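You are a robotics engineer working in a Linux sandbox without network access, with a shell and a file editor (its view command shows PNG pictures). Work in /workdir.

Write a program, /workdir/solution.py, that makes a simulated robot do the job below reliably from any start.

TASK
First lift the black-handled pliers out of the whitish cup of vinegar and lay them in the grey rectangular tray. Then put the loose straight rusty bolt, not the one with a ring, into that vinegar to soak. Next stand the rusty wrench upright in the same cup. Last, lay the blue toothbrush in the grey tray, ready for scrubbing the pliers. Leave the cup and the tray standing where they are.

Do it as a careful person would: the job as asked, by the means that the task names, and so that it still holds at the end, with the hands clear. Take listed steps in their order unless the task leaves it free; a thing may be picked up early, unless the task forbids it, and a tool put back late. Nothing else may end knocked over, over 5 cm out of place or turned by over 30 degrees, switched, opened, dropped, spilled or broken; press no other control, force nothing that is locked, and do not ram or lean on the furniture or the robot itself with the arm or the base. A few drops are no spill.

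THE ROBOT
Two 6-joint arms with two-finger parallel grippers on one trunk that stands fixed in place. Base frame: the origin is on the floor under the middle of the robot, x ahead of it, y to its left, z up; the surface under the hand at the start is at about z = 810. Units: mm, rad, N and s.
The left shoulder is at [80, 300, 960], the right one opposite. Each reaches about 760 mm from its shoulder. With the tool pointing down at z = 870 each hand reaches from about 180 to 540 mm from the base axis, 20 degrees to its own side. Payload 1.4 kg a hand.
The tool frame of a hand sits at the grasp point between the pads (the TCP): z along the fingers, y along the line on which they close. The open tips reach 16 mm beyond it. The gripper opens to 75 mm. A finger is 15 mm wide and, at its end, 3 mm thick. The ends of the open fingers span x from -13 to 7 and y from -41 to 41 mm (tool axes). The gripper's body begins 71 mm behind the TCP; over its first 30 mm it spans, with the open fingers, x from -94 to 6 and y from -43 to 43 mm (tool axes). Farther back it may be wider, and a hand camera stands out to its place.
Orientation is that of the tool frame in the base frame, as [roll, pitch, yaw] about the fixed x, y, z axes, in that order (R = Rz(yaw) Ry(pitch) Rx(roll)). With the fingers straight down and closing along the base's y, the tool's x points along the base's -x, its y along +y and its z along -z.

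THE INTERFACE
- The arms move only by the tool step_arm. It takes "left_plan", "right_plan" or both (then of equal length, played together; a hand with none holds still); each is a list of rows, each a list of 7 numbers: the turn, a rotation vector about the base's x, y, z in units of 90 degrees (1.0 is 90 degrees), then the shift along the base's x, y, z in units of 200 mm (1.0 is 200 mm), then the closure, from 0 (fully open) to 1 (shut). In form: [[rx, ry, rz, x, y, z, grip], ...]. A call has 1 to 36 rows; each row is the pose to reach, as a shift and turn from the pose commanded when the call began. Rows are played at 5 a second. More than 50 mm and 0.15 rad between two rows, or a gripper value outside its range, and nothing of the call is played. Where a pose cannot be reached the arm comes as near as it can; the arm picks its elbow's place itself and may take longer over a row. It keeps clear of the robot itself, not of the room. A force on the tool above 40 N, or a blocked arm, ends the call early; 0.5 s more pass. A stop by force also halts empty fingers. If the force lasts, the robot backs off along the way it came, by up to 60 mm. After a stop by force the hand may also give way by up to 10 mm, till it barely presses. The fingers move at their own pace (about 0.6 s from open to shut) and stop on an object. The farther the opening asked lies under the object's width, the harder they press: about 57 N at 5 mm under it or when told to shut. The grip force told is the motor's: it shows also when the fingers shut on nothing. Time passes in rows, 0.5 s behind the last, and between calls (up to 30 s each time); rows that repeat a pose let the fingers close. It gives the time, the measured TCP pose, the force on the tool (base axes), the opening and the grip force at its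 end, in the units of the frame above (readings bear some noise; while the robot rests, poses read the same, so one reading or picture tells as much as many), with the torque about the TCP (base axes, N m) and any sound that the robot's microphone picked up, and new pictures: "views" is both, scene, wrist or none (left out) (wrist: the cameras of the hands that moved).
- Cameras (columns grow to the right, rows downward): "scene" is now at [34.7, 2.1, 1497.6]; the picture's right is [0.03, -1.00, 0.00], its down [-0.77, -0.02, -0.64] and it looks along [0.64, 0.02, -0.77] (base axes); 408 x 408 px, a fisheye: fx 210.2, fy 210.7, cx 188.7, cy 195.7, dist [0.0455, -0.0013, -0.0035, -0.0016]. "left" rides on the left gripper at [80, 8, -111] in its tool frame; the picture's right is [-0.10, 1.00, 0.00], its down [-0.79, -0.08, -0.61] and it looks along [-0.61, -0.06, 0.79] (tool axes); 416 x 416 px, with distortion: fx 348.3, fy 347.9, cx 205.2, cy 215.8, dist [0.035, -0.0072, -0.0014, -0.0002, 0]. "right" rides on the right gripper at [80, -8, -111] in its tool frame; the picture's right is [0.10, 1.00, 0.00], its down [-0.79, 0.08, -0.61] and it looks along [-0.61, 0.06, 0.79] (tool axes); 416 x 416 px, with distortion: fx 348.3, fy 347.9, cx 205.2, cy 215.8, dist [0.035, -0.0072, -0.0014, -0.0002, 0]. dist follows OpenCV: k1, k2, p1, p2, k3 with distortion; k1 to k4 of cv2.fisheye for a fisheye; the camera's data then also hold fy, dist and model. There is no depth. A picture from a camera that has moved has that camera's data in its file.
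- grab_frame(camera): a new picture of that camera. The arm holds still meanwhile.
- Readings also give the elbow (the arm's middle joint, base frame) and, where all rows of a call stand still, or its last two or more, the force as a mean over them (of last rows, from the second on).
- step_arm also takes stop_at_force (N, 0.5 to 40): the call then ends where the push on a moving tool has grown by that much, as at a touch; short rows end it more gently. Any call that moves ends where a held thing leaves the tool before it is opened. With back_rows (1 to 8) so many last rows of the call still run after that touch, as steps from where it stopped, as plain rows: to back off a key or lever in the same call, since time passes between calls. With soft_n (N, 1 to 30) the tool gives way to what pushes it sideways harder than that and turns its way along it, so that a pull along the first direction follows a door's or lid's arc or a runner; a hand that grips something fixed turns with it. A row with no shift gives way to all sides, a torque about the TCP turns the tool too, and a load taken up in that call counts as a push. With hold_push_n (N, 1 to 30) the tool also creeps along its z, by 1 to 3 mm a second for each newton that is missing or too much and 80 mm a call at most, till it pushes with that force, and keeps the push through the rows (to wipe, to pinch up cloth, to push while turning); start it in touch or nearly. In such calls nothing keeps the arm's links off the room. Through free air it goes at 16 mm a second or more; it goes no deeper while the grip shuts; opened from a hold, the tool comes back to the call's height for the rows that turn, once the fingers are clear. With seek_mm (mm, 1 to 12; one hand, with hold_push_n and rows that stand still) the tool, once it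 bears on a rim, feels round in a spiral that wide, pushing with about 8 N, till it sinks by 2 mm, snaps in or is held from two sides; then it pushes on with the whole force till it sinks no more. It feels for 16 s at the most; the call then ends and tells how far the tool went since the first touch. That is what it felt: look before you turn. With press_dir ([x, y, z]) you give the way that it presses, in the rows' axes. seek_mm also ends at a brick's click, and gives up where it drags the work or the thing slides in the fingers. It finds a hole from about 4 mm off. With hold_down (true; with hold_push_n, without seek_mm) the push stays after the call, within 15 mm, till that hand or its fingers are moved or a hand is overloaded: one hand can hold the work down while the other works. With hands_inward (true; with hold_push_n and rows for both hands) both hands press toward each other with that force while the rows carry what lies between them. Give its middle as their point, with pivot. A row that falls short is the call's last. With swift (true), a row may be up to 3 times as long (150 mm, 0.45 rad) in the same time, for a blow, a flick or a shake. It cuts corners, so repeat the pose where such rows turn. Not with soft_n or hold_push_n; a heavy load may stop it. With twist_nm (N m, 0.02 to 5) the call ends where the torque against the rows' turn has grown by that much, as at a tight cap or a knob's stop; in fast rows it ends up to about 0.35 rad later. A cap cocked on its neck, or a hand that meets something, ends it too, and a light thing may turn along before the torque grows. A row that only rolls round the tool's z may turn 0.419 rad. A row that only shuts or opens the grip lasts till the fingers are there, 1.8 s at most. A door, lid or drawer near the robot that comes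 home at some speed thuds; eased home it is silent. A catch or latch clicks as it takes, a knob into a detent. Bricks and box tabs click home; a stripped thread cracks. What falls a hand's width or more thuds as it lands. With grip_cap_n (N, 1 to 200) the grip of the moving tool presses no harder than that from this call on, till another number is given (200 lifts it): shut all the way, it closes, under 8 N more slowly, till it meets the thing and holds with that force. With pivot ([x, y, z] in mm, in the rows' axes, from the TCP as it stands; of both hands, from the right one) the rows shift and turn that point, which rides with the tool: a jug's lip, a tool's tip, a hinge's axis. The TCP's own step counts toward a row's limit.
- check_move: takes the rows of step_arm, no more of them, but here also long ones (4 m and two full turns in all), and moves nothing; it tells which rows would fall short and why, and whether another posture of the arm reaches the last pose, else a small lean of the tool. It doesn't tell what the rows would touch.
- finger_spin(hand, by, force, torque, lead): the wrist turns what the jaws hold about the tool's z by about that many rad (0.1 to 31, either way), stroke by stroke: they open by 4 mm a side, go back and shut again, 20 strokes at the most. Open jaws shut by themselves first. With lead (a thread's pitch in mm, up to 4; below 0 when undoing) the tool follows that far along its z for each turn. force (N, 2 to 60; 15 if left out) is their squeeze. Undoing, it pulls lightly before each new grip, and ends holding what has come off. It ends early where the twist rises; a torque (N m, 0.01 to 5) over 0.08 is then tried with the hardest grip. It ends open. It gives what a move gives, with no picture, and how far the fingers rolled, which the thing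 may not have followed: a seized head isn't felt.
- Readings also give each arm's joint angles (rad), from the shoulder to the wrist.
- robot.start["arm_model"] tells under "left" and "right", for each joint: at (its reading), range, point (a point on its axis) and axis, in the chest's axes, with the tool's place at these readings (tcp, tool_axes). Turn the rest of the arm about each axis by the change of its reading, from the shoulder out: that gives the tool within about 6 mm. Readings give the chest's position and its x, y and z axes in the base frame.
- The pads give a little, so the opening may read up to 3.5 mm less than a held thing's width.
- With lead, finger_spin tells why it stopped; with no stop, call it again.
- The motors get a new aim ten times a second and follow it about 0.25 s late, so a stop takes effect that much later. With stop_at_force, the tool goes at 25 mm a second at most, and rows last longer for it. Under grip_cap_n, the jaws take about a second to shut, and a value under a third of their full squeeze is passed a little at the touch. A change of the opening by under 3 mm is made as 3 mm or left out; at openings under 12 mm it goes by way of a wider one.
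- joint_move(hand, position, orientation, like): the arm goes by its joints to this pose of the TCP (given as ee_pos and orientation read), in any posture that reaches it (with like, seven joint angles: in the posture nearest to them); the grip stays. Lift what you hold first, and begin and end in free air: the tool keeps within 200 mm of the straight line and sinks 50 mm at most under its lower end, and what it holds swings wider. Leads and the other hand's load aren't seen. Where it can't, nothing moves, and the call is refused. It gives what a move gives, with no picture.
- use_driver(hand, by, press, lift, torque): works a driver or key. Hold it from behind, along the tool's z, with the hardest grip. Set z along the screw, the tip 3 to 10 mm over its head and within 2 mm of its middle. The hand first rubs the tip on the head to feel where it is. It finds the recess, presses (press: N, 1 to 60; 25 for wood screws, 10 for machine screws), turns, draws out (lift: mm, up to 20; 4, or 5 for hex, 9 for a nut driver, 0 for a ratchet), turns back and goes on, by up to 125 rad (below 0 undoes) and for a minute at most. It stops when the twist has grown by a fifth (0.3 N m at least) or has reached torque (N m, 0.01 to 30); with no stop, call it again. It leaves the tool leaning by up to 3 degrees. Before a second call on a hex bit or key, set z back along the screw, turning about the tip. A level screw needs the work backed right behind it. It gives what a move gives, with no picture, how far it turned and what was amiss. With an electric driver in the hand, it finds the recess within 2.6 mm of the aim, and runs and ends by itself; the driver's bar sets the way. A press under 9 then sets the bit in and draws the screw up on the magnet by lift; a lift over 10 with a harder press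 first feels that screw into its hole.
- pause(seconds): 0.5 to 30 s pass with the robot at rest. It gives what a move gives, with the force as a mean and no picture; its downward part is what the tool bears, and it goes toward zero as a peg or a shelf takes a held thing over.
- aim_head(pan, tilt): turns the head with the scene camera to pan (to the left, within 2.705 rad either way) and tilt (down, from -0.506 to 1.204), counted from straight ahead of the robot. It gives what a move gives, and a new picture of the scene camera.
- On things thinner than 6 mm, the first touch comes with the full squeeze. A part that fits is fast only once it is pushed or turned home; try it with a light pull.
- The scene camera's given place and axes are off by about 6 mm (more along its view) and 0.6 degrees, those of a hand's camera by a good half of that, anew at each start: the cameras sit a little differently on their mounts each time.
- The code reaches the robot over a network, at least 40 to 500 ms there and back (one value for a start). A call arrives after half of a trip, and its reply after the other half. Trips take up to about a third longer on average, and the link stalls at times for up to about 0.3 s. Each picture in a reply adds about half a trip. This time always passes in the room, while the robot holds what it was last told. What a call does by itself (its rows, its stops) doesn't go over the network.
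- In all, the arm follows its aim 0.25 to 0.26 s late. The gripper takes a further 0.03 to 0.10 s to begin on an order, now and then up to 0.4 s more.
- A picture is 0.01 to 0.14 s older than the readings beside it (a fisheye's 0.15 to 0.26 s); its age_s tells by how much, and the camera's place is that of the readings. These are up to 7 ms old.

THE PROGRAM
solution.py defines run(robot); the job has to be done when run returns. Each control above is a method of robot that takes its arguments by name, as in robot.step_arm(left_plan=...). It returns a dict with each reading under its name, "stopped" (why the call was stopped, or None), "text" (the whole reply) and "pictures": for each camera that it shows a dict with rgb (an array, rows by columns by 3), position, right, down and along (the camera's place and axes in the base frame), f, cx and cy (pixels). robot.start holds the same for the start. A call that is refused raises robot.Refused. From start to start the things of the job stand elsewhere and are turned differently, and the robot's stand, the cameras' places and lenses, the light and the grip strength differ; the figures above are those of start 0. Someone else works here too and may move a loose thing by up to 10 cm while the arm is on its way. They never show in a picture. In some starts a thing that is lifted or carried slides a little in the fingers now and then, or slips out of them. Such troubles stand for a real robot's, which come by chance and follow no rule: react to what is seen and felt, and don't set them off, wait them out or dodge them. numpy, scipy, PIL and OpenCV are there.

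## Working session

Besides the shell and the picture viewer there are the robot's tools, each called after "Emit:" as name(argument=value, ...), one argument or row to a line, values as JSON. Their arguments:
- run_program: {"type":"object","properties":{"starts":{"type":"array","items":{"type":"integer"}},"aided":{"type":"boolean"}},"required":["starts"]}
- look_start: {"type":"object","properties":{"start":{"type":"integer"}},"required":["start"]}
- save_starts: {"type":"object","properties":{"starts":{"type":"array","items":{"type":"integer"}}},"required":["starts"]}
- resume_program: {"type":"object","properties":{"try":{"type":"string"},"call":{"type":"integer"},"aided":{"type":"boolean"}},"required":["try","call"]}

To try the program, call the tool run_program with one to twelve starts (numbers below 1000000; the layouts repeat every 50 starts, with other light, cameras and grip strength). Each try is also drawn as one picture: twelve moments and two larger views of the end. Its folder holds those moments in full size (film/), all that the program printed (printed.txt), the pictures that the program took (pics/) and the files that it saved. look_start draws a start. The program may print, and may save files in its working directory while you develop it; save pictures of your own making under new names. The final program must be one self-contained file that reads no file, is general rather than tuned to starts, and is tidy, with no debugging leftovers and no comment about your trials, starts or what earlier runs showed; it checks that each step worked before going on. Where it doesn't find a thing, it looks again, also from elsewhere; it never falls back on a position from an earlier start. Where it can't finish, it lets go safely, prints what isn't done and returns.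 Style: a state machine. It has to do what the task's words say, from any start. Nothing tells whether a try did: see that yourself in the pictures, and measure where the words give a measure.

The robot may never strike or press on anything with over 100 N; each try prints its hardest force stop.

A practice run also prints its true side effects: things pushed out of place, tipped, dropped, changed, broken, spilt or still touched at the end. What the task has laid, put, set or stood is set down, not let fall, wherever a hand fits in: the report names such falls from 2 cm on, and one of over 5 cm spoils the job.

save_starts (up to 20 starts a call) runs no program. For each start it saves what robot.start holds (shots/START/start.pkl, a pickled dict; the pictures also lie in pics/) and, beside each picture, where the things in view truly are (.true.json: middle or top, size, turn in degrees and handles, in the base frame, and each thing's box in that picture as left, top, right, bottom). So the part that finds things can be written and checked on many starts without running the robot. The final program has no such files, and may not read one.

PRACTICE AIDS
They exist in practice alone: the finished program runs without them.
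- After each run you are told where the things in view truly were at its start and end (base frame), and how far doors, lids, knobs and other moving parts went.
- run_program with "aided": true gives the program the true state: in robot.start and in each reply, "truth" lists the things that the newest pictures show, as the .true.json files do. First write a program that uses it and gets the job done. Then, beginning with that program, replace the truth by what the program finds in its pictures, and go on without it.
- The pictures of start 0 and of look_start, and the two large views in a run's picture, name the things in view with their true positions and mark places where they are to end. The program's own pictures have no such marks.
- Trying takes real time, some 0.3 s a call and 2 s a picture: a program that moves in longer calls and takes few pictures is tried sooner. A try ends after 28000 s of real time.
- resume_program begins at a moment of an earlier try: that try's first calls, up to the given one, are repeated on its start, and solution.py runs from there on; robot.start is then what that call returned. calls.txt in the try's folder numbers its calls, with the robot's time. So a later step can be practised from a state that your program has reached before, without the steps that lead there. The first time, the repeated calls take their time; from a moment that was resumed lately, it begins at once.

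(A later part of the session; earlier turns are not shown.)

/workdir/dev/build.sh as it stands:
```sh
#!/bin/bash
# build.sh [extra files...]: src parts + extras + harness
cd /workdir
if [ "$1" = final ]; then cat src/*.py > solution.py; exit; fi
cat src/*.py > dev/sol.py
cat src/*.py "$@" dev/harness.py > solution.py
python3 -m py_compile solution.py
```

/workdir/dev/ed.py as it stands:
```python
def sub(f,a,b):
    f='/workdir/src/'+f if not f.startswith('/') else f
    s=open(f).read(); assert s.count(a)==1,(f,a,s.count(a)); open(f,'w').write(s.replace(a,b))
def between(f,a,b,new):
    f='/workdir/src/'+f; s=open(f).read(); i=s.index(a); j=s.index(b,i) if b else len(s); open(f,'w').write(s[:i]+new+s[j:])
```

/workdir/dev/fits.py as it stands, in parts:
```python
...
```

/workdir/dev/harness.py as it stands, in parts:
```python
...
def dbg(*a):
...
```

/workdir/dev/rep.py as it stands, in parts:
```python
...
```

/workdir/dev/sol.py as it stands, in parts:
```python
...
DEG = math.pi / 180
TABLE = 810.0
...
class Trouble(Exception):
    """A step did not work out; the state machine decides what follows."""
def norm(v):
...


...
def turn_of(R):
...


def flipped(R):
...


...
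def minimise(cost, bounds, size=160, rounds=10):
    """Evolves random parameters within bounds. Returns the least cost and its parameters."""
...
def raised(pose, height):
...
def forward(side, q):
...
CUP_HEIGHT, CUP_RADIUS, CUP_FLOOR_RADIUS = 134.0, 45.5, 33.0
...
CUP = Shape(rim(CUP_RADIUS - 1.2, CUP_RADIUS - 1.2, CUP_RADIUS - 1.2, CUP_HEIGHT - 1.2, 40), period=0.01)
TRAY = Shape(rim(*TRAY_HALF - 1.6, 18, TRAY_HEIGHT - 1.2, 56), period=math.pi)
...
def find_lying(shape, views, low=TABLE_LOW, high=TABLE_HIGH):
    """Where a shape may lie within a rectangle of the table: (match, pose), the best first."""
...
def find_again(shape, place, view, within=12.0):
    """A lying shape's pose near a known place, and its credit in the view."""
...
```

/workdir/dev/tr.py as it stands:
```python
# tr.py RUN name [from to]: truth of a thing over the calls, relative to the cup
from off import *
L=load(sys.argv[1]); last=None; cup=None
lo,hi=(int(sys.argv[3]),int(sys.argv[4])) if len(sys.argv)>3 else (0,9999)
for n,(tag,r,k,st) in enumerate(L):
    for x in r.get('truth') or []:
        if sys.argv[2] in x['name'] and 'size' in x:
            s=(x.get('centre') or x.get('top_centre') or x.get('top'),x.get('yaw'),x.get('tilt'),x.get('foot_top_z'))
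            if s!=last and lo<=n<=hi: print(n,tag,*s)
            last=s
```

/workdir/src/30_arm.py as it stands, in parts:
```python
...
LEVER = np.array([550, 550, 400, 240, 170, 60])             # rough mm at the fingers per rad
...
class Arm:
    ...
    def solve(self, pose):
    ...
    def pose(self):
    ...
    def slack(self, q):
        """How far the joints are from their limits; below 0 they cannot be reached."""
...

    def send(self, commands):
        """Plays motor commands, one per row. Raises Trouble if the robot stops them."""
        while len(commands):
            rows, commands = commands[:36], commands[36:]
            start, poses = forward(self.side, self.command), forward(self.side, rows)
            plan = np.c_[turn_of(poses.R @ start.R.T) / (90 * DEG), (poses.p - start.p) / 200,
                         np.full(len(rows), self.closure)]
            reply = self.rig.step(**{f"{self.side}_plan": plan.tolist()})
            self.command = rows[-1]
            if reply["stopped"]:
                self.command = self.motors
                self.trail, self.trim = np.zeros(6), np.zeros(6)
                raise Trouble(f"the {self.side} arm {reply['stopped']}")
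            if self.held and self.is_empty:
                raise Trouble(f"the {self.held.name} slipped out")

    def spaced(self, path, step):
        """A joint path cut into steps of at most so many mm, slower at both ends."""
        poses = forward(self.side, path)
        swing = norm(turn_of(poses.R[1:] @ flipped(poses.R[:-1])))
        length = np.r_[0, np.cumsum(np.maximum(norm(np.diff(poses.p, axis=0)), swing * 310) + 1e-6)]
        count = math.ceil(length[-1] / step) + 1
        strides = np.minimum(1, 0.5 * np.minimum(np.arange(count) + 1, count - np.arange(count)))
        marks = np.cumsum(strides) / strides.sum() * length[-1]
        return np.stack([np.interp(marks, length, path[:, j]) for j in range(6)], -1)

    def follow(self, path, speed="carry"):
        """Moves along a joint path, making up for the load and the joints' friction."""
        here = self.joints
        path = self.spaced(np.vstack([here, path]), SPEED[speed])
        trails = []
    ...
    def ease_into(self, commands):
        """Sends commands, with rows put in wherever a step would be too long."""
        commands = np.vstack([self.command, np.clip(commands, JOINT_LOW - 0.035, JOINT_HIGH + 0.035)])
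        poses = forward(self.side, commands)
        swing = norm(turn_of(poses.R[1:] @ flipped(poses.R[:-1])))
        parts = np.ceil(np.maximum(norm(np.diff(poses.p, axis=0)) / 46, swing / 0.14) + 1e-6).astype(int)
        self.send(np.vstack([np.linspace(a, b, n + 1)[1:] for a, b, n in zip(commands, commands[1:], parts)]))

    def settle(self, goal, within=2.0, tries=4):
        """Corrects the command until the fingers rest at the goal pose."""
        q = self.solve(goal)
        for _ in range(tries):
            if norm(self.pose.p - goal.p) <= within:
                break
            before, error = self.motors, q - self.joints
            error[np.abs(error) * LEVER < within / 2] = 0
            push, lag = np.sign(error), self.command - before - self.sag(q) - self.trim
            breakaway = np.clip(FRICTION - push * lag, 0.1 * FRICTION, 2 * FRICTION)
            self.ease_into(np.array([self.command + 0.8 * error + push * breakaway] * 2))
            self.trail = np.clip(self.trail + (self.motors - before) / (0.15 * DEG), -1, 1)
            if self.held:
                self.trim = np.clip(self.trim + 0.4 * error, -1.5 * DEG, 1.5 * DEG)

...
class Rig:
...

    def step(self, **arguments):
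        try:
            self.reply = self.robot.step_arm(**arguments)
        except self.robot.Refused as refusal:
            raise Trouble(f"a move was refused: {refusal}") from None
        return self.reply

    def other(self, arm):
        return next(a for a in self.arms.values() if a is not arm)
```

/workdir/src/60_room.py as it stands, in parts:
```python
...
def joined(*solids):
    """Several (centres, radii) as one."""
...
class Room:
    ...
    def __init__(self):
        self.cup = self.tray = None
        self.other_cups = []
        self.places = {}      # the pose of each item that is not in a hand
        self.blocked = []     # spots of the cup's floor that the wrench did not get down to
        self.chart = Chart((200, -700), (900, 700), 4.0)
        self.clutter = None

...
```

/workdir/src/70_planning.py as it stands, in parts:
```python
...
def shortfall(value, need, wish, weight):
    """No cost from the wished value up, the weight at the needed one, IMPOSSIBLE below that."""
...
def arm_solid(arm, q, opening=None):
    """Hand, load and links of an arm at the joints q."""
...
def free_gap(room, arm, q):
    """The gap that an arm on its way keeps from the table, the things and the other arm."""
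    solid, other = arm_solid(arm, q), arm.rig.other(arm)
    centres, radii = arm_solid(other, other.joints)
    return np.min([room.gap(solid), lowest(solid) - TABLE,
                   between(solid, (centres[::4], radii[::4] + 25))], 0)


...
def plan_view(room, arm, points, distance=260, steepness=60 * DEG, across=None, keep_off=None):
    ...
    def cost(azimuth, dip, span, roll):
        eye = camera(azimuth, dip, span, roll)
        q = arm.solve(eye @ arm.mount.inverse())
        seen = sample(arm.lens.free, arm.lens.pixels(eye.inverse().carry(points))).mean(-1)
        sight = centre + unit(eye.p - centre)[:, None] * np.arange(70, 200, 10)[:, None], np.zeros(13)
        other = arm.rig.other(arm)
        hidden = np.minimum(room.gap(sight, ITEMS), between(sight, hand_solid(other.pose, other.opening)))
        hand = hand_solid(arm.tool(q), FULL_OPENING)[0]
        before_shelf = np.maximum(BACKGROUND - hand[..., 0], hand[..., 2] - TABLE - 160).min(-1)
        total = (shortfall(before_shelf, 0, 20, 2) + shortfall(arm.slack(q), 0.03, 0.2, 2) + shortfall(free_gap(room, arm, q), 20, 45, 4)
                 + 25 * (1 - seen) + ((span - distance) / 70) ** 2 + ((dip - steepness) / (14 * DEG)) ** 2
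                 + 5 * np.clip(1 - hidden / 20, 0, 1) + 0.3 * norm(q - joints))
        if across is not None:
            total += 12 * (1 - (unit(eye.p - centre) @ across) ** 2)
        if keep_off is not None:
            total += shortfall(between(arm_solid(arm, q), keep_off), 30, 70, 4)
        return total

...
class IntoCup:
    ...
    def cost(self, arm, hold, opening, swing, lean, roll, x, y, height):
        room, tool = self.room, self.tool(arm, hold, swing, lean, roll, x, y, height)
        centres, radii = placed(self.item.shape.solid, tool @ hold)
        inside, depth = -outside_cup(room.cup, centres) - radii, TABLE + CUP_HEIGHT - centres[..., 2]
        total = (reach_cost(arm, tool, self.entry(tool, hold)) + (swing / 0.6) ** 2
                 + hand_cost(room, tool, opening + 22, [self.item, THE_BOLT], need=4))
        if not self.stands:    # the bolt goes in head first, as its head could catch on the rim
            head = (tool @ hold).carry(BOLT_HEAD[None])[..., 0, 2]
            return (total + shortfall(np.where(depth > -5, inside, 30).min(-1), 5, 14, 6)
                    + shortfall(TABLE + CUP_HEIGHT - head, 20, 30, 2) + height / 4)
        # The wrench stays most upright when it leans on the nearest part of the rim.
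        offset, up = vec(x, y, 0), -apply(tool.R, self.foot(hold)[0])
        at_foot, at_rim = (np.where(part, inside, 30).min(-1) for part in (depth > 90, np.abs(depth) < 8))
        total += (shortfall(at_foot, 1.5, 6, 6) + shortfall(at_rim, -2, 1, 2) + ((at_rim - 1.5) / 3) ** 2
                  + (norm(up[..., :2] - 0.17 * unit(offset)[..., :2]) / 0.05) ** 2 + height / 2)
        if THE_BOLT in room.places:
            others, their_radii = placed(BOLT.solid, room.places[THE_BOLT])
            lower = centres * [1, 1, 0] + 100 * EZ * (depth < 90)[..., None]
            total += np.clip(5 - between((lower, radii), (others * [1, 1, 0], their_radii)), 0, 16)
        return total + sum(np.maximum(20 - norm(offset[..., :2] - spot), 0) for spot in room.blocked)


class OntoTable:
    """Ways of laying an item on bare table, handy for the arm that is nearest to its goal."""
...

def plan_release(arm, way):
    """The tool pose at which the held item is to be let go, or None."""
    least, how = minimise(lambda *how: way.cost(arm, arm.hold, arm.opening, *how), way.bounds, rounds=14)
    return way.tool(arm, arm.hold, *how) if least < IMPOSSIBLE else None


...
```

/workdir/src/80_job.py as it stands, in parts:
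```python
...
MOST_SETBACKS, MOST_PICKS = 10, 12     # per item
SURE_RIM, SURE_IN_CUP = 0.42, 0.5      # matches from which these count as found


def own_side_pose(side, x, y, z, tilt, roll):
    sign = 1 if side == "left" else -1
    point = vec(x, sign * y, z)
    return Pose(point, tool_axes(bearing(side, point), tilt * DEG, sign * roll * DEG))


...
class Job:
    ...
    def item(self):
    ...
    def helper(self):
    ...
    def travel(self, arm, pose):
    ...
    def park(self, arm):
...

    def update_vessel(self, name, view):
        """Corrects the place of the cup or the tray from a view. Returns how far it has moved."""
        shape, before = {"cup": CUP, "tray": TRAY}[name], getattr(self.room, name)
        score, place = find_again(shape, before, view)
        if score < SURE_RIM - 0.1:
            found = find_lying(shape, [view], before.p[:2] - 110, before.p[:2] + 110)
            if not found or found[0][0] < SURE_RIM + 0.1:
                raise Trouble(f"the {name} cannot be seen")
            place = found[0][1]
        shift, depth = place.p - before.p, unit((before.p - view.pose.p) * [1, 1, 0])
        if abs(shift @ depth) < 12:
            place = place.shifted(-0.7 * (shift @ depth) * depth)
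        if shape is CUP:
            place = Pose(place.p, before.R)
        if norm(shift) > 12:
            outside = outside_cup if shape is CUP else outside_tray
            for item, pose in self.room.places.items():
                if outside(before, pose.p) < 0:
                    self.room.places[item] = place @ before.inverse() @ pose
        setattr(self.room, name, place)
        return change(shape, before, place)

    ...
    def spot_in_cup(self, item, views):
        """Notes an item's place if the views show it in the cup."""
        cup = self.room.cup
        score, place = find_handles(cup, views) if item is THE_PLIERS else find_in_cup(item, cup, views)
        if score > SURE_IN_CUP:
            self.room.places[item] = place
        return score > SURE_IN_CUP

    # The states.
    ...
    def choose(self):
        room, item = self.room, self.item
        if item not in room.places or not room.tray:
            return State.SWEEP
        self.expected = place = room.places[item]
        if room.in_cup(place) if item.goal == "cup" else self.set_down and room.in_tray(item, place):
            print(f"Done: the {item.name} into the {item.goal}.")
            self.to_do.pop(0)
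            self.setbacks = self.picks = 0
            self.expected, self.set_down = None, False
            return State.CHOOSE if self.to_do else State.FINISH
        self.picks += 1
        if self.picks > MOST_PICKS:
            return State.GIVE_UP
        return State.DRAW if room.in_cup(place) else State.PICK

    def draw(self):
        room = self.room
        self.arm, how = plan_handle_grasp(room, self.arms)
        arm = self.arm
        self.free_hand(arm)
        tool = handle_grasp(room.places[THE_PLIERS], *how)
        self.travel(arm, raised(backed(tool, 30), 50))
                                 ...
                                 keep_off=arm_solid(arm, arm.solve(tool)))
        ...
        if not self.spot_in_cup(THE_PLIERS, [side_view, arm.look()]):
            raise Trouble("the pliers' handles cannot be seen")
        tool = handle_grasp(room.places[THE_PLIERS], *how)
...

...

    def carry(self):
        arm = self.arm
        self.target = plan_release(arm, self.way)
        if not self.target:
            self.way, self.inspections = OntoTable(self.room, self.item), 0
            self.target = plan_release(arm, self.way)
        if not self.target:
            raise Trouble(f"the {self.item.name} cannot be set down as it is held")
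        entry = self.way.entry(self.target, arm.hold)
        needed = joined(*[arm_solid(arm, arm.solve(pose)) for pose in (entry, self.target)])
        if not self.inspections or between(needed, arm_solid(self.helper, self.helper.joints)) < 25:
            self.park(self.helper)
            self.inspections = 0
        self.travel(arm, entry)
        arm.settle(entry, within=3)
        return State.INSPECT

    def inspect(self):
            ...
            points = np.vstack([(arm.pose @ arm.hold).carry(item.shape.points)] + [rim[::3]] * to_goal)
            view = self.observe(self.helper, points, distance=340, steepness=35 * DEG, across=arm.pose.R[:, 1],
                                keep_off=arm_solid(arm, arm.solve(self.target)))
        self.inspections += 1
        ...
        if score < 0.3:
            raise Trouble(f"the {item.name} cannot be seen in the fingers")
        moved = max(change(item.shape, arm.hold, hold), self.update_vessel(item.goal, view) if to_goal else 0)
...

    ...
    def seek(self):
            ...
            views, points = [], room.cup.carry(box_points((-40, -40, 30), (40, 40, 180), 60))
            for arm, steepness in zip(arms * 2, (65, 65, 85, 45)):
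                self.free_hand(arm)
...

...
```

```bash
cd /workdir/dev && python - <<'E'
from ed import *
between('30_arm.py','    def send(self','    def spaced','''    def send(self, commands):
        """Plays motor commands, one per row. Raises Trouble if the robot stops them or cuts them short."""
        while len(commands):
            rows, commands = commands[:36], commands[36:]
            start, poses = forward(self.side, self.command), forward(self.side, rows)
            plan = np.c_[turn_of(poses.R @ start.R.T) / (90 * DEG), (poses.p - start.p) / 200,
                         np.full(len(rows), self.closure)]
            reply = self.rig.call("step_arm", **{f"{self.side}_plan": plan.tolist()})
            self.command = rows[-1]
            if reply["stopped"]:
                self.start_afresh()
                raise Trouble(f"the {self.side} arm {reply['stopped']}")
            if "out of reach" in reply["text"]:    # the robot's own commanded pose is unknown now: set it
                self.start_afresh()
                self.rig.call("joint_move", hand=self.side, position=reply[f"{self.side}_ee_pos"],
                              orientation=reply[f"{self.side}_orientation"], like=reply[f"{self.side}_joint angles"])
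                if np.abs((rows[-1] - self.command) * LEVER).max() > 15:
                    raise Trouble(f"the {self.side} arm fell short")
            if self.held and self.is_empty:
                raise Trouble(f"the {self.held.name} slipped out")

    def start_afresh(self):
        self.command, self.trail, self.trim = self.motors, np.zeros(6), np.zeros(6)

    def strides(self, path):
        """The length of each step of a joint path, a turn counting as much as a row allows."""
        poses = forward(self.side, path)
        return np.maximum(norm(np.diff(poses.p, axis=0)), 330 * norm(turn_of(poses.R[1:] @ flipped(poses.R[:-1]))))

''')
sub('30_arm.py','''        poses = forward(self.side, path)
        swing = norm(turn_of(poses.R[1:] @ flipped(poses.R[:-1])))
        length = np.r_[0, np.cumsum(np.maximum(norm(np.diff(poses.p, axis=0)), swing * 310) + 1e-6)]
        count = math.ceil(length[-1] / step) + 1
        strides = np.minimum(1, 0.5 * np.minimum(np.arange(count) + 1, count - np.arange(count)))
        marks = np.cumsum(strides) / strides.sum() * length[-1]
''','''        length = np.r_[0, np.cumsum(self.strides(path) + 1e-6)]
        count = math.ceil(length[-1] / step) + 1
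        shares = np.minimum(1, 0.5 * np.minimum(np.arange(count) + 1, count - np.arange(count)))
        marks = np.cumsum(shares) / shares.sum() * length[-1]
''')
between('30_arm.py','''        poses = forward(self.side, commands)
        swing''','    def settle','''        while len(long := np.flatnonzero(self.strides(commands) > 46)):
            commands = np.insert(commands, long + 1, (commands[long] + commands[long + 1]) / 2, axis=0)
        self.send(commands[1:])

''')
between('30_arm.py','    def step(self, **arguments):','    def other','''    def call(self, control, **arguments):
        try:
            self.reply = getattr(self.robot, control)(**arguments)
        except self.robot.Refused as refusal:
            raise Trouble(f"a move was refused: {refusal}") from None
        return self.reply

''')
sub('70_planning.py','radii[::4] + 25))], 0)','radii[::4] + 45))], 0)')
sub('70_planning.py','keep_off), 30, 70, 4)','keep_off), 55, 100, 5)')
sub('70_planning.py','''        total = (shortfall(before_shelf, 0, 20, 2) + shortfall(arm.slack(q), 0.03, 0.2, 2) + shortfall(free_gap(room, arm, q), 20, 45, 4)
                 + 25 * (1 - seen) + ((span - distance) / 70) ** 2 + ((dip - steepness) / (14 * DEG)) ** 2
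                 + 5 * np.clip(1 - hidden / 20, 0, 1) + 0.3 * norm(q - joints))
''','''        total = (shortfall(before_shelf, 0, 20, 2) + shortfall(arm.slack(q), 0.03, 0.2, 2)
                 + shortfall(free_gap(room, arm, q), 20, 45, 4) + 0.3 * norm(q - joints)
                 + 25 * (1 - seen) + ((span - distance) / 70) ** 2 + ((dip - steepness) / (14 * DEG)) ** 2
                 + 5 * np.clip(1 - hidden / 20, 0, 1)
                 + sum(8 * np.maximum(1 - norm(eye.p - spot) / 140, 0) for spot in room.poor_viewpoints))
''')
sub('70_planning.py','''def plan_release(arm, way):
    """The tool pose at which the held item is to be let go, or None."""
    least, how = minimise(lambda *how: way.cost(arm, arm.hold, arm.opening, *how), way.bounds, rounds=14)
''','''def plan_release(arm, way, near=None):
    """The tool pose at which the held item is to be let go, if it can near an earlier one; or None."""
    def cost(*how):
        total = way.cost(arm, arm.hold, arm.opening, *how)
        if near:
            tool = way.tool(arm, arm.hold, *how)
            total += norm(tool.p - near.p) / 15 + 2 * norm(tool.R - near.R).sum(-1)
        return total

    least, how = minimise(cost, way.bounds, rounds=16)
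''')
sub('70_planning.py','''shortfall(TABLE + CUP_HEIGHT - head, 20, 30, 2) + height / 4)''','''shortfall(TABLE + CUP_HEIGHT - head, 20, 30, 2) + height / 4 + 15 * np.maximum(lean + 0.2, 0))''')
sub('60_room.py','''        self.chart = Chart''','''        self.poor_viewpoints = []
        self.chart = Chart''')
between('80_job.py','    def update_vessel','        shift, depth =','''    def unseen(self, what, view):
        """The trouble that a view does not show something. Later views are taken from elsewhere."""
        self.room.poor_viewpoints.append(view.pose.p)
        return Trouble(f"{what} cannot be seen")

    def update_vessel(self, name, view):
        """Corrects the place of the cup or the tray from a view. Returns how far it has moved."""
        shape, before = {"cup": CUP, "tray": TRAY}[name], getattr(self.room, name)
        score, place = find_again(shape, before, view)
        for rival, elsewhere in find_lying(shape, [view], before.p[:2] - 110, before.p[:2] + 110)[:1]:
            if rival > max(score, SURE_RIM) + 0.1:
                score, place = rival, elsewhere
        if score < FAINT_RIM:
            raise self.unseen(f"the {name}", view)
        if score < SURE_RIM:
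            return 0.0
''')
sub('80_job.py','''raise Trouble("the pliers' handles cannot be seen")''','''raise self.unseen("the pliers' handles", side_view)''')
sub('80_job.py','''raise Trouble(f"the {item.name} cannot be seen in the fingers")''','''raise self.unseen(f"the {item.name} in the fingers", view)''')
between('80_job.py','SURE_RIM, SURE_IN_CUP =','\n\n\ndef own_side','''SURE_RIM, SURE_IN_CUP = 0.42, 0.5      # matches from which these count as found
FAINT_RIM = 0.22                       # one that confirms a known place, but cannot correct it''')
sub('80_job.py','''        if score > SURE_IN_CUP:
            self.room.places[item] = place
        return score > SURE_IN_CUP
''','''        if score < SURE_IN_CUP - 0.1 * self.set_down:
            return False
        self.room.places[item] = place
        return True
''')
sub('80_job.py','''            self.expected, self.set_down = None, False
''','''            self.expected, self.set_down = None, False
            room.poor_viewpoints.clear()
''')
between('80_job.py','    def carry(self):','        self.travel(arm, entry)','''    def carry(self):
        arm = self.arm
        self.target = plan_release(arm, self.way, near=self.target if self.inspections else None)
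        if not self.target:
            self.way, self.inspections = OntoTable(self.room, self.item), 0
            self.target = plan_release(arm, self.way)
        if not self.target:
            raise Trouble(f"the {self.item.name} cannot be set down as it is held")
        entry = self.way.entry(self.target, arm.hold)
        needed = joined(*[arm_solid(arm, arm.solve(pose)) for pose in (entry, self.target)])
        if (not self.inspections or norm(entry.R - arm.pose.R).max() > 0.6
                or between(needed, arm_solid(self.helper, self.helper.joints)) < 55):
            self.park(self.helper)
            self.inspections = 0
''')
sub('80_job.py','''distance=340, steepness=35 * DEG, across=arm.pose.R[:, 1],
                                keep_off=arm_solid(arm, arm.solve(self.target)))''','''distance=340, steepness=(35 if item.goal == "cup" else 45) * DEG,
                                across=arm.pose.R[:, 1], keep_off=arm_solid(arm, arm.solve(self.target)))''')
sub('80_job.py','(65, 65, 85, 45)','(75, 65, 89, 50)')
E
cat > x_resync.py <<'E'

def _test(self):
    arm=self.arms[0]; pose=own_side_pose('left',400,300,1000,15,0)
    def go(tag):
        self.travel(arm,raised(pose,60)); self.travel(arm,pose); dbg(tag,arm.pose.p-pose.p,turn_of(arm.pose.R@pose.R.T)/DEG)
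    go('before')
    try: arm.send(arm.command+np.linspace(0,1,30)[1:,None]*[0,0,0,0,0,2.6])
    except Trouble as e: dbg('trouble',e,SPY.log[-1][1]['text'][-400:],list(SPY.log[-1][1]))
    go('after')
    return None
Job.sweep=_test
E
./build.sh dev/x_resync.py
```

```text
(no output)
```

Emit:
run_program(
  starts=[16],
  aided=true,
)

```text
start 16: the program ran to its end; ended at 16 s after 6 calls; force stops 0; side effects: none; picture: runs/018_start16/film.png
truly, at the start (base frame, mm): long-nose pliers middle [500.0, 154.0, 889.0], turned -155.0 degrees; soaking tray middle [489.0, -128.0, 832.0], turned 100.0 degrees; coach bolt middle [331.0, -40.0, 822.0], turned 64.0 degrees; fish print cup middle [489.0, 160.0, 877.0], turned -90.0 degrees; old wrench middle [387.0, 313.0, 814.0], turned 160.0 degrees; soak cup top [489.0, 160.0, 814.0], turned -90.0 degrees; blue toothbrush middle [332.0, -209.0, 818.0], turned -75.0 degrees; pliers handle middle [491.0, 178.0, 893.0], turned to -0.0 degrees (shut 0.0, open 42.0); green toothbrush middle [590.0, -500.0, 818.0], turned -70.0 degrees; hinge middle [542.0, 576.0, 813.0], turned -15.0 degrees; rinse cup middle [719.0, -150.0, 877.0], turned -60.0 degrees
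truly, at the end (base frame, mm): long-nose pliers middle [500.0, 154.0, 889.0], turned -155.0 degrees; soaking tray middle [489.0, -128.0, 832.0], turned 100.0 degrees; coach bolt middle [331.0, -40.0, 822.0], turned 64.0 degrees; fish print cup middle [489.0, 160.0, 877.0], turned -90.0 degrees; old wrench middle [387.0, 313.0, 814.0], turned 160.0 degrees; soak cup top [489.0, 160.0, 814.0], turned -90.0 degrees; blue toothbrush middle [332.0, -209.0, 818.0], turned -75.0 degrees; pliers handle middle [491.0, 178.0, 893.0], turned to -0.0 degrees (shut 0.0, open 42.0); green toothbrush middle [590.0, -500.0, 818.0], turned -70.0 degrees; eye bolt middle [529.0, 450.0, 814.0], turned -60.0 degrees; rinse cup middle [719.0, -150.0, 877.0], turned -60.0 degrees; hinge middle [542.0, 576.0, 813.0], turned -15.0 degrees
truly, parts that move: pliers handle turns from 0 (shut) to 42 (open) degrees: -0 at the start, -0 to -0 on the way, -0 at the end
Not done: the pliers into the tray.
Not done: the bolt into the cup.
Not done: the wrench into the cup.
Not done: the toothbrush into the tray.
```

```bash
cd /workdir && cat runs/018_start16/dbg.txt | cut -c1-600; cat runs/018_start16/calls.txt
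```

```text
SWEEP pliers call 1 pic 0 t=0
before [-0.3  0.6 -1.1] [-0.1  0.1  0.1]
trouble the left arm fell short ]
right_orientation: [3.138, 0.007, -3.131]
right_contact_force: [0.6, -0.9, -0.2]
right_wrist_torque: [-0.01, 0.0, 0.02]
right_opening: 75.0
right_grasp_force: 0.1
right_joint angles: [0.005, 0.464, 0.0, 1.627, 1.044, 1.566, -0.005]
right_elbow: [197.9, -299.1, 1196.1]
chest position: [-0.0, 0.0, 960.1]
chest axes: [[1.0, 0.0, 0.0], [0.0, 1.0, 0.0], [0.0, 0.0, 1.0]]
head pan, tilt: [-0.15, 1.011] ['stopped', 'text', 'clock', 'left_ee_pos', 'left_orientation', 'left_contact_force', 'left_wrist_torque', 'left_opening', 'left_grasp_force', 'left_joint angles', 'left_elbow', 'right_ee_pos', 'right_orientation', 'right_contact_force', 'right_wrist_torque', 'right_opening', 'right_grasp_force', 'right_joint angles', 'right_elbow', 'chest position', 'chest axes', 'head pan, tilt', 'truth', 'pictures']
after [ 0.3 -0.1  1.8] [-0.1  0.   0.1]
1 2.0 s step_arm
2 3.3 s step_arm
3 8.7 s step_arm
4 9.5 s joint_move
5 14.4 s step_arm
6 15.6 s step_arm
```

```bash
cd /workdir && rm dev/x_resync.py && dev/build.sh && echo built
```

```text
built
```

Emit:
run_program(
  starts=[1,16,18,19,20,21],
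  aided=true,
)

```text
start 1: the program ran to its end; ended at 638 s after 240 calls; force stops 0; side effects: none; picture: runs/019_start1/film.png
truly, at the start (base frame, mm): long-nose pliers middle [623.0, 54.0, 889.0], turned -155.0 degrees; soaking tray middle [541.0, -190.0, 832.0], turned 10.0 degrees; coach bolt middle [495.0, -2.0, 822.0], turned -173.0 degrees; fish print cup middle [612.0, 60.0, 877.0], turned -90.0 degrees; old wrench middle [533.0, 209.0, 814.0], turned -4.0 degrees; blue toothbrush middle [529.0, -366.0, 818.0], turned -153.0 degrees; pliers handle middle [614.0, 78.0, 893.0], turned to -0.0 degrees (shut 0.0, open 42.0); green toothbrush middle [590.0, -600.0, 818.0], turned -70.0 degrees; rinse cup middle [842.0, -250.0, 877.0], turned -60.0 degrees; plain cup middle [832.0, 400.0, 877.0], turned -90.0 degrees
truly, at the end (base frame, mm): long-nose pliers middle [519.0, -194.0, 819.0], turned -173.0 degrees; soaking tray middle [541.0, -191.0, 832.0], turned 11.0 degrees; fish print cup middle [611.0, 60.0, 877.0], turned -90.0 degrees; old wrench middle [579.0, 51.0, 899.0], turned -5.0 degrees; blue toothbrush middle [537.0, -230.0, 822.0], turned -171.0 degrees; green toothbrush middle [590.0, -600.0, 818.0], turned -70.0 degrees
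truly, parts that move: pliers handle turns from 0 (shut) to 42 (open) degrees: -0 at the start, -0 to -0 on the way, 0 at the end; dial turns from 0 (shut) to 355 (open) degrees: 0 at the start, 0 to 0 on the way, 0 at the end
Done: the pliers into the tray.
Done: the bolt into the cup.
Trouble in PICK: the fingers closed to 0 mm on the wrench.
Done: the wrench into the cup.
Done: the toothbrush into the tray.

start 16: the program ran to its end; ended at 429 s after 156 calls; force stops 0; side effects: none; picture: runs/019_start16/film.png
truly, at the start (base frame, mm): long-nose pliers middle [500.0, 154.0, 889.0], turned -155.0 degrees; soaking tray middle [489.0, -128.0, 832.0], turned 100.0 degrees; coach bolt middle [331.0, -40.0, 822.0], turned 64.0 degrees; fish print cup middle [489.0, 160.0, 877.0], turned -90.0 degrees; old wrench middle [387.0, 313.0, 814.0], turned 160.0 degrees; soak cup top [489.0, 160.0, 814.0], turned -90.0 degrees; blue toothbrush middle [332.0, -209.0, 818.0], turned -75.0 degrees; pliers handle middle [491.0, 178.0, 893.0], turned to -0.0 degrees (shut 0.0, open 42.0); green toothbrush middle [590.0, -500.0, 818.0], turned -70.0 degrees; hinge middle [542.0, 576.0, 813.0], turned -15.0 degrees; rinse cup middle [719.0, -150.0, 877.0], turned -60.0 degrees
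truly, at the end (base frame, mm): long-nose pliers middle [493.0, -135.0, 819.0], turned 89.0 degrees; soaking tray middle [486.0, -128.0, 832.0], turned 100.0 degrees; fish print cup middle [489.0, 160.0, 877.0], turned -90.0 degrees; old wrench middle [519.0, 176.0, 899.0], turned -160.0 degrees; blue toothbrush middle [463.0, -123.0, 822.0], turned -91.0 degrees; eye bolt middle [529.0, 450.0, 814.0], turned -60.0 degrees; hinge middle [542.0, 576.0, 813.0], turned -15.0 degrees; green toothbrush middle [590.0, -500.0, 818.0], turned -70.0 degrees
truly, parts that move: pliers handle turns from 0 (shut) to 42 (open) degrees: -0 at the start, -0 to -0 on the way, -0 at the end; dial turns from 0 (shut) to 355 (open) degrees: 0 at the start, 0 to 0 on the way, 0 at the end
Done: the pliers into the tray.
Done: the bolt into the cup.
Done: the wrench into the cup.
Done: the toothbrush into the tray.

start 18: the program ran to its end; ended at 465 s after 166 calls; force stops 0; side effects: none; picture: runs/019_start18/film.png
truly, at the start (base frame, mm): long-nose pliers middle [591.0, 149.0, 889.0], turned -155.0 degrees; soaking tray middle [600.0, -134.0, 832.0], turned 123.0 degrees; coach bolt middle [565.0, 40.0, 822.0], turned 1.0 degrees; fish print cup middle [580.0, 155.0, 877.0], turned -90.0 degrees; old wrench middle [499.0, 327.0, 814.0], turned -159.0 degrees; blue toothbrush middle [371.0, -332.0, 818.0], turned 16.0 degrees; green toothbrush middle [590.0, -550.0, 818.0], turned -70.0 degrees; rinse cup middle [810.0, -155.0, 877.0], turned -60.0 degrees; plain cup middle [800.0, 495.0, 877.0], turned -90.0 degrees
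truly, at the end (base frame, mm): long-nose pliers middle [612.0, -101.0, 819.0], turned -42.0 degrees; soaking tray middle [600.0, -134.0, 832.0], turned 123.0 degrees; fish print cup middle [581.0, 155.0, 877.0], turned -90.0 degrees; old wrench middle [612.0, 156.0, 899.0], turned -177.0 degrees; blue toothbrush middle [617.0, -131.0, 832.0], turned -64.0 degrees; green toothbrush middle [590.0, -550.0, 818.0], turned -70.0 degrees; eye bolt middle [620.0, 445.0, 814.0], turned -60.0 degrees; hinge middle [633.0, 571.0, 813.0], turned -15.0 degrees
truly, parts that move: pliers handle turns from 0 (shut) to 42 (open) degrees: -0 at the start, -0 to 0.1 on the way, 0.1 at the end; dial turns from 0 (shut) to 355 (open) degrees: 0 at the start, 0 to 0 on the way, 0 at the end
Done: the pliers into the tray.
Done: the bolt into the cup.
Done: the wrench into the cup.
Done: the toothbrush into the tray.

start 19: the program ran to its end; ended at 474 s after 193 calls; force stops 0; side effects: none; picture: runs/019_start19/film.png
truly, at the start (base frame, mm): long-nose pliers middle [522.0, 54.0, 889.0], turned -155.0 degrees; soaking tray middle [496.0, -207.0, 832.0], turned 81.0 degrees; coach bolt middle [349.0, -66.0, 822.0], turned -55.0 degrees; fish print cup middle [511.0, 60.0, 877.0], turned -90.0 degrees; old wrench middle [343.0, 227.0, 813.0], turned 2.0 degrees; blue toothbrush middle [356.0, -413.0, 818.0], turned 110.0 degrees; eye bolt middle [551.0, 350.0, 814.0], turned -60.0 degrees; pliers handle middle [513.0, 78.0, 893.0], turned to -0.0 degrees (shut 0.0, open 42.0); hinge middle [564.0, 476.0, 813.0], turned -15.0 degrees; rinse cup middle [741.0, -250.0, 877.0], turned -60.0 degrees; plain cup middle [731.0, 400.0, 877.0],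 turned -90.0 degrees; green toothbrush middle [590.0, -600.0, 818.0], turned -70.0 degrees
truly, at the end (base frame, mm): long-nose pliers middle [496.0, -225.0, 819.0], turned 77.0 degrees; soaking tray middle [496.0, -207.0, 832.0], turned 81.0 degrees; fish print cup middle [511.0, 60.0, 877.0], turned -90.0 degrees; old wrench middle [521.0, 89.0, 899.0], turned 54.0 degrees; blue toothbrush middle [481.0, -198.0, 822.0], turned -111.0 degrees; hinge middle [564.0, 476.0, 813.0], turned -15.0 degrees; green toothbrush middle [590.0, -600.0, 818.0], turned -70.0 degrees; eye bolt middle [551.0, 350.0, 814.0], turned -60.0 degrees; pliers handle middle [521.0, -235.0, 819.0], turned to -0.0 degrees (shut 0.0, open 42.0)
truly, parts that move: pliers handle turns from 0 (shut) to 42 (open) degrees: -0 at the start, -0 to -0 on the way, -0 at the end; dial turns from 0 (shut) to 355 (open) degrees: 0 at the start, 0 to 0 on the way, 0 at the end
Done: the pliers into the tray.
Done: the bolt into the cup.
Trouble in PICK: the left arm stopped in row 6 (left hand): the held thing left the tool; the commanded pose is now the measured one.
Trouble in PICK: the fingers closed to 0 mm on the wrench.
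Done: the wrench into the cup.
Done: the toothbrush into the tray.

start 20: the program ran to its end; ended at 479 s after 169 calls; force stops 0; side effects: none; picture: runs/019_start20/film.png
truly, at the start (base frame, mm): long-nose pliers middle [591.0, -6.0, 889.0], turned -155.0 degrees; soaking tray middle [596.0, -285.0, 832.0], turned 126.0 degrees; coach bolt middle [361.0, -65.0, 822.0], turned 156.0 degrees; fish print cup middle [580.0, 0.0, 877.0], turned -90.0 degrees; old wrench middle [374.0, 118.0, 814.0], turned 132.0 degrees; blue toothbrush middle [483.0, -466.0, 818.0], turned 9.0 degrees; eye bolt middle [620.0, 290.0, 814.0], turned -60.0 degrees; pliers handle middle [582.0, 18.0, 893.0], turned to -0.0 degrees (shut 0.0, open 42.0); plain cup middle [800.0, 340.0, 877.0], turned -90.0 degrees; rinse cup middle [810.0, -310.0, 877.0], turned -60.0 degrees
truly, at the end (base frame, mm): long-nose pliers middle [590.0, -271.0, 819.0], turned 125.0 degrees; soaking tray middle [594.0, -286.0, 832.0], turned 127.0 degrees; fish print cup middle [580.0, 0.0, 877.0], turned -90.0 degrees; old wrench middle [595.0, -9.0, 892.0], turned 174.0 degrees; blue toothbrush middle [578.0, -315.0, 822.0], turned -58.0 degrees; green toothbrush middle [590.0, -600.0, 818.0], turned -70.0 degrees; hinge middle [633.0, 416.0, 813.0], turned -15.0 degrees
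truly, parts that move: pliers handle turns from 0 (shut) to 42 (open) degrees: -0 at the start, -0 to -0 on the way, -0 at the end; dial turns from 0 (shut) to 355 (open) degrees: 0 at the start, 0 to 0 on the way, 0 at the end
Done: the pliers into the tray.
Done: the bolt into the cup.
Done: the wrench into the cup.
Done: the toothbrush into the tray.

start 21: the program ran to its end; ended at 490 s after 181 calls; force stops 0; side effects: none; picture: runs/019_start21/film.png
truly, at the start (base frame, mm): long-nose pliers middle [591.0, 66.0, 889.0], turned -155.0 degrees; soaking tray middle [615.0, -204.0, 832.0], turned 86.0 degrees; coach bolt middle [452.0, -129.0, 822.0], turned 163.0 degrees; fish print cup middle [580.0, 72.0, 877.0], turned -90.0 degrees; old wrench middle [425.0, 94.0, 814.0], turned -52.0 degrees; blue toothbrush middle [454.0, -439.0, 818.0], turned -86.0 degrees; pliers handle middle [582.0, 90.0, 893.0], turned to -0.0 degrees (shut 0.0, open 42.0); green toothbrush middle [590.0, -550.0, 818.0], turned -70.0 degrees; plain cup middle [800.0, 412.0, 877.0], turned -90.0 degrees; rinse cup middle [810.0, -238.0, 877.0], turned -60.0 degrees
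truly, at the end (base frame, mm): long-nose pliers middle [618.0, -224.0, 819.0], turned 81.0 degrees; soaking tray middle [612.0, -204.0, 832.0], turned 85.0 degrees; fish print cup middle [581.0, 73.0, 877.0], turned -92.0 degrees; old wrench middle [601.0, 62.0, 896.0], turned -71.0 degrees; blue toothbrush middle [591.0, -199.0, 822.0], turned 76.0 degrees; green toothbrush middle [590.0, -550.0, 818.0], turned -70.0 degrees; hinge middle [633.0, 488.0, 813.0], turned -15.0 degrees; eye bolt middle [620.0, 362.0, 814.0], turned -60.0 degrees
truly, parts that move: pliers handle turns from 0 (shut) to 42 (open) degrees: -0 at the start, -0 to -0 on the way, -0 at the end
Done: the pliers into the tray.
Done: the bolt into the cup.
Done: the wrench into the cup.
Done: the toothbrush into the tray.
```

```bash
cd /workdir/dev && OMP_NUM_THREADS=1 python rep.py 019 | cut -c1-230; OMP_NUM_THREADS=1 python t_dip.py 019
```

```text
1  WDYsPcls PclsPcls PclsP!sPcccclsPcls Pccls F | held .77 .77 .83 .85 .79 .65 .77 .76 .68 .68 .66 | incup .68 .70 | wr 99 [813.0, 986.0] bolt [806.0, 887.0] br [813.0, 832.0]
16  WDYsPccls Pccls Pcls Pcls F | held .79 .79 .84 .86 .77 .64 | incup .53 .77 | wr 81 [812.0, 986.0] bolt [809.0, 898.0] br [814.0, 831.0]
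18  WDYsPcls Pccls Pcccls Pccls F | held .79 .83 .85 .67 .65 .64 .65 .67 | incup .59 .76 | wr 78 [812.0, 985.0] bolt [806.0, 895.0] br [820.0, 844.0]
19  WDYsPccls Pccls P!sP!sPccls Pccls F | held .81 .82 .86 .86 .56 .75 .71 .71 | incup .61 .78 | wr 90 [811.0, 987.0] bolt [808.0, 897.0] br [814.0, 831.0]
20  WDYsPccls Pccls Pccls Pccccccls F | held .62 .62 .76 .76 .66 .68 .55 .58 .55 .56 .58 .54 | incup .65 .77 | wr 64 [812.0, 973.0] bolt [809.0, 898.0] br [814.0, 831.0]
21  WDYsPcccls PclsPcls Pccls Pccls F | held .83 .84 .84 .77 .82 .72 .57 .66 .68 | incup .63 .75 | wr 75 [810.0, 982.0] bolt [808.0, 896.0] br [814.0, 831.0]
22° 374 t0.75 h0.83P | 25° 373 t0.59 h0.81P | 25° 355 t0.33 h0.64B | 27° 374 t0.63 h0.79P | 28° 392 t0.49 h0.66B | 30° 397 t0.58 h0.71B | 30° 343 t0.60 h0.68B | 31° 372 t0.52 h0.77P | 33° 387 t0.49 h0.79P | 35° 408 t0.48 h0.62P | 37° 403 t0.62 h0.55B | 38° 383 t0.66 h0.65B
```

```bash
cd /workdir/dev && OMP_NUM_THREADS=1 python -c "
import sys,numpy as np; sys.argv=['x','019']; exec(open('wr.py').read().replace('for pre in','np.set_printoptions(precision=0,suppress=True)\nfor pre in'))"; OMP_NUM_THREADS=1 python tr.py 019_start20 wrench | tail -7; OMP_NUM_THREADS=1 python tr.py 019_start21 wrench | tail -6; sed -n '/^PICK toothbrush/,$p' ../runs/019_start20/dbg.txt | grep "held\|again\|grasp" | cut -c1-120; sed -n '/^PICK wrench/,/^PICK tooth/p' ../runs/019_start1/dbg.txt | grep "held\|again\|grasp\|TROUB\|lying\|^LOW" | cut -c1-120;  OMP_NUM_THREADS=1 python tr.py 019_start1 wrench | head -12
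```

```text
019_start1 l end open foot [-22.  -0.] z11 lean [-8.  0.] | true mid [-35.   0.] (plan [-35.   0.]) z9 -> mid [-33.  -1.] tilt 99 z 899.0
019_start16 l end open foot [20.  2.] z11 lean [8. 0.] | true mid [33.  1.] (plan [33.  2.]) z8 -> mid [34. -1.] tilt 81 z 899.0
019_start18 l end open foot [19.  1.] z6 lean [9. 0.] | true mid [30.  1.] (plan [33.  2.]) z8 -> mid [31.  2.] tilt 78 z 899.0
019_start19 l end ring foot [-10.  13.] z11 lean [-4.  8.] | true mid [-17.  27.] (plan [-16.  25.]) z13 -> mid [-9. 29.] tilt 90 z 899.0
019_start20 l end open foot [-16.  -7.] z5 lean [-7. -5.] | true mid [-30. -12.] (plan [-26. -15.]) z9 -> mid [16. -8.] tilt 64 z 892.0
019_start21 l end ring foot [-14.   9.] z12 lean [15. 10.] | true mid [13. 29.] (plan [ 9. 24.]) z12 -> mid [22.  6.] tilt 75 z 896.0
119 carry [550.0, -9.0, 1056.0] 31.0 98 [968.0, 1144.0]
121 lower [549.0, -9.0, 1006.0] 33.0 97 [918.0, 1093.0]
122 lower [550.0, -9.0, 957.0] 32.0 97 [869.0, 1045.0]
123 lower [549.0, -9.0, 907.0] 34.0 97 [819.0, 995.0]
124 release [549.0, -8.0, 905.0] 37.0 97 [817.0, 993.0]
125 release [549.0, -10.0, 899.0] 44.0 96 [811.0, 987.0]
126 release [595.0, -9.0, 892.0] 174.0 64 [812.0, 973.0]
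141 lower [605.0, 88.0, 993.0] -16.0 76 [906.0, 1079.0]
142 lower [606.0, 87.0, 946.0] -15.0 76 [859.0, 1032.0]
143 lower [609.0, 86.0, 910.0] -16.0 78 [823.0, 996.0]
144 lower [610.0, 85.0, 909.0] -16.0 78 [822.0, 996.0]
146 release [610.0, 85.0, 909.0] -16.0 79 [822.0, 996.0]
147 release [601.0, 62.0, 896.0] -71.0 75 [810.0, 982.0]
   grasp IntoTray ('right', 0, array([-21.3,  22.5,   1.8]))
   #37 again BRUSH 0.69 [ 483.2 -458.   816. ] yaw 9 moved [8.3 1.7 0. ] -0.7
   #38 held BRUSH 0.55 [ 556.9 -298.2  887. ] yaw -60 slid [ 0.  -3.   7.5] pitch 6 chg 16
   #39 again TRAY 0.62 [ 584.6 -285.   810. ] yaw 127 moved [-2.8 -0.6  0. ] -0.0
   #41 held BRUSH 0.58 [ 558.7 -297.8  887.3] yaw -60 slid [ 3.9 -0.   3.6] pitch 5 chg 14
   #42 again TRAY 0.58 [ 584.8 -285.3  810. ] yaw 127 moved [ 0.2 -0.8  0. ] -0.1
   #44 held BRUSH 0.55 [ 548.8 -279.3  890.4] yaw -60 slid [ 19.1   0.  -11.1] pitch 2 chg 23
   #45 again TRAY 0.56 [ 585. -285.  810.] yaw 127 moved [ 0.1 -0.3  0. ] -0.0
   #47 held BRUSH 0.56 [ 557.6 -290.5  898.2] yaw -61 slid [ 0.1  1.1 -7.6] pitch -10 chg 22
   #48 again TRAY 0.59 [ 584.8 -284.8  810. ] yaw 127 moved [-0.2  0.   0. ] 0.3
   #50 held BRUSH 0.58 [ 560.4 -297.4  889.5] yaw -62 slid [-2.8 -0.2  8. ] pitch 10 chg 21
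   #51 again TRAY 0.58 [ 585. -285.  810.] yaw 127 moved [ 0.2 -0.2  0. ] -0.1
   #53 held BRUSH 0.54 [ 558.3 -296.1  889. ] yaw -61 slid [ 4.2  0.1 -1.5] pitch 3 chg 8
   #54 again TRAY 0.57 [ 585.1 -285.1  810. ] yaw 127 moved [ 0.1 -0.2  0. ] 0.2
   #57 again TRAY 0.92 [ 586.3 -283.6  810. ] yaw 127 moved [1.1 1.3 0. ] 0.0
   grasp IntoCup None
   grasp OntoTable ('left', 0, array([40. , 16.6,  0.1]))
   #26 again WRENCH 0.81 [531.6 208.1 814. ] yaw -3 moved [-4.1 -0.5  0. ] 0.9
   #27 held WRENCH 0.85 [454.3 362.8 865.5] yaw 34 slid [-2.9  1.6 -0. ] pitch 2 chg 5
LOWER wrench call 138 pic 31 t=359
   #28 lying WRENCH 0.86 [458.6 361.3 814. ] yaw 36 next [0.41, 0.38]
   grasp IntoCup ('left', 0, array([49. ,  4.4,  2.8]))
   #29 again WRENCH 0.75 [455.5 360.9 814. ] yaw 36 moved [-3.  -0.4  0. ] 0.3
   TROUBLE the fingers closed to 0 mm on the wrench
   #30 lying WRENCH 0.77 [401.6 395.  814. ] yaw 31 next [0.38, 0.22]
   grasp IntoCup ('left', 0, array([49. ,  2.8,  1.2]))
   #31 again WRENCH 0.75 [403.3 394.9 814. ] yaw 31 moved [ 1.6 -0.1  0. ] 0.6
   #32 held WRENCH 0.79 [ 643.7   80.4 1052.1] yaw 25 slid [-6.8  0.8  1.4] pitch 2 chg 8
   #33 again CUP 0.63 [616.8  64.2 810. ] yaw 16 moved [2.7 2.9 0. ] 10.9
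   #34 lying CUP 0.65 [616.9  64.2 810. ] yaw 7 next [0.31, 0.26]
   #35 held WRENCH 0.65 [ 619.5   31.4 1049.7] yaw -54 slid [-6.5 -2.8 -2.6] pitch -0 chg 8
   #36 again CUP 0.82 [614.4  62.2 810. ] yaw 11 moved [-2.8 -0.6  0. ] 6.3
   #37 lying CUP 0.84 [614.3  62.2 810. ] yaw -17 next [0.25, 0.22]
   #38 held WRENCH 0.77 [376.6  99.9 866.1] yaw -90 slid [ 5.7  2.3 -1.1] pitch -0 chg 7
   #39 held WRENCH 0.76 [377.3  93.6 866.6] yaw -89 slid [-4.   0.7 -0.5] pitch -1 chg 5
LOWER wrench call 181 pic 39 t=480
   #40 lying WRENCH 0.88 [379.9 101.5 814. ] yaw -92 next [0.37, 0.31]
   grasp IntoCup ('left', 1, array([-53.6,  -0.7,   1.4]))
   #41 again WRENCH 0.84 [380.2 100.8 814. ] yaw -93 moved [ 0.3 -0.7  0. ] -0.3
   #42 held WRENCH 0.68 [ 581.2   55.8 1044.6] yaw 10 slid [ 1.7 -0.5  0.5] pitch 0 chg 2
   #43 again CUP 0.71 [614.6  64.1 810. ] yaw 14 moved [-0.1  0.9  0. ] 9.0
   #44 lying CUP 0.73 [614.6  64.1 810. ] yaw 5 next [0.2, 0.18]
LOWER wrench call 201 pic 42 t=535
0 start [533.0, 209.0, 814.0] -4.0 1 [808.0, 819.0]
133 pick [534.0, 209.0, 814.0] -2.0 1 [808.0, 820.0]
134 pick [531.0, 209.0, 862.0] -2.0 2 [854.0, 869.0]
135 carry [452.0, 364.0, 865.0] 35.0 2 [858.0, 873.0]
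136 inspect [452.0, 364.0, 866.0] 35.0 2 [858.0, 873.0]
138 lower [452.0, 366.0, 816.0] 35.0 2 [810.0, 823.0]
139 lower [453.0, 366.0, 815.0] 35.0 1 [808.0, 821.0]
141 release [453.0, 366.0, 814.0] 35.0 1 [808.0, 819.0]
150 pick [401.0, 399.0, 814.0] 30.0 1 [808.0, 819.0]
164 pick [402.0, 397.0, 814.0] 29.0 1 [808.0, 819.0]
165 pick [399.0, 402.0, 862.0] 29.0 2 [856.0, 868.0]
166 carry [636.0, 82.0, 1053.0] 12.0 81 [966.0, 1140.0]
```

```bash
cd /workdir/dev && OMP_NUM_THREADS=1 python fits.py 019_start20 3 330 38 41 44 47 50 53; OMP_NUM_THREADS=1 python tr.py 019_start20 "blue tooth" | tail -14 | head -9
```

```text
142 carry [562.0, -294.0, 895.0] -60.0 2 [886.0, 904.0]
143 inspect [563.0, -294.0, 895.0] -60.0 2 [886.0, 904.0]
145 carry [563.0, -295.0, 895.0] -59.0 4 [880.0, 909.0]
146 carry [565.0, -294.0, 900.0] -59.0 4 [885.0, 915.0]
148 carry [566.0, -294.0, 903.0] -59.0 9 [880.0, 926.0]
150 carry [575.0, -308.0, 910.0] -59.0 11 [884.0, 937.0]
151 carry [576.0, -310.0, 905.0] -59.0 11 [879.0, 932.0]
153 carry [576.0, -312.0, 900.0] -60.0 4 [886.0, 914.0]
155 carry [576.0, -312.0, 902.0] -57.0 11 [876.0, 928.0]
```

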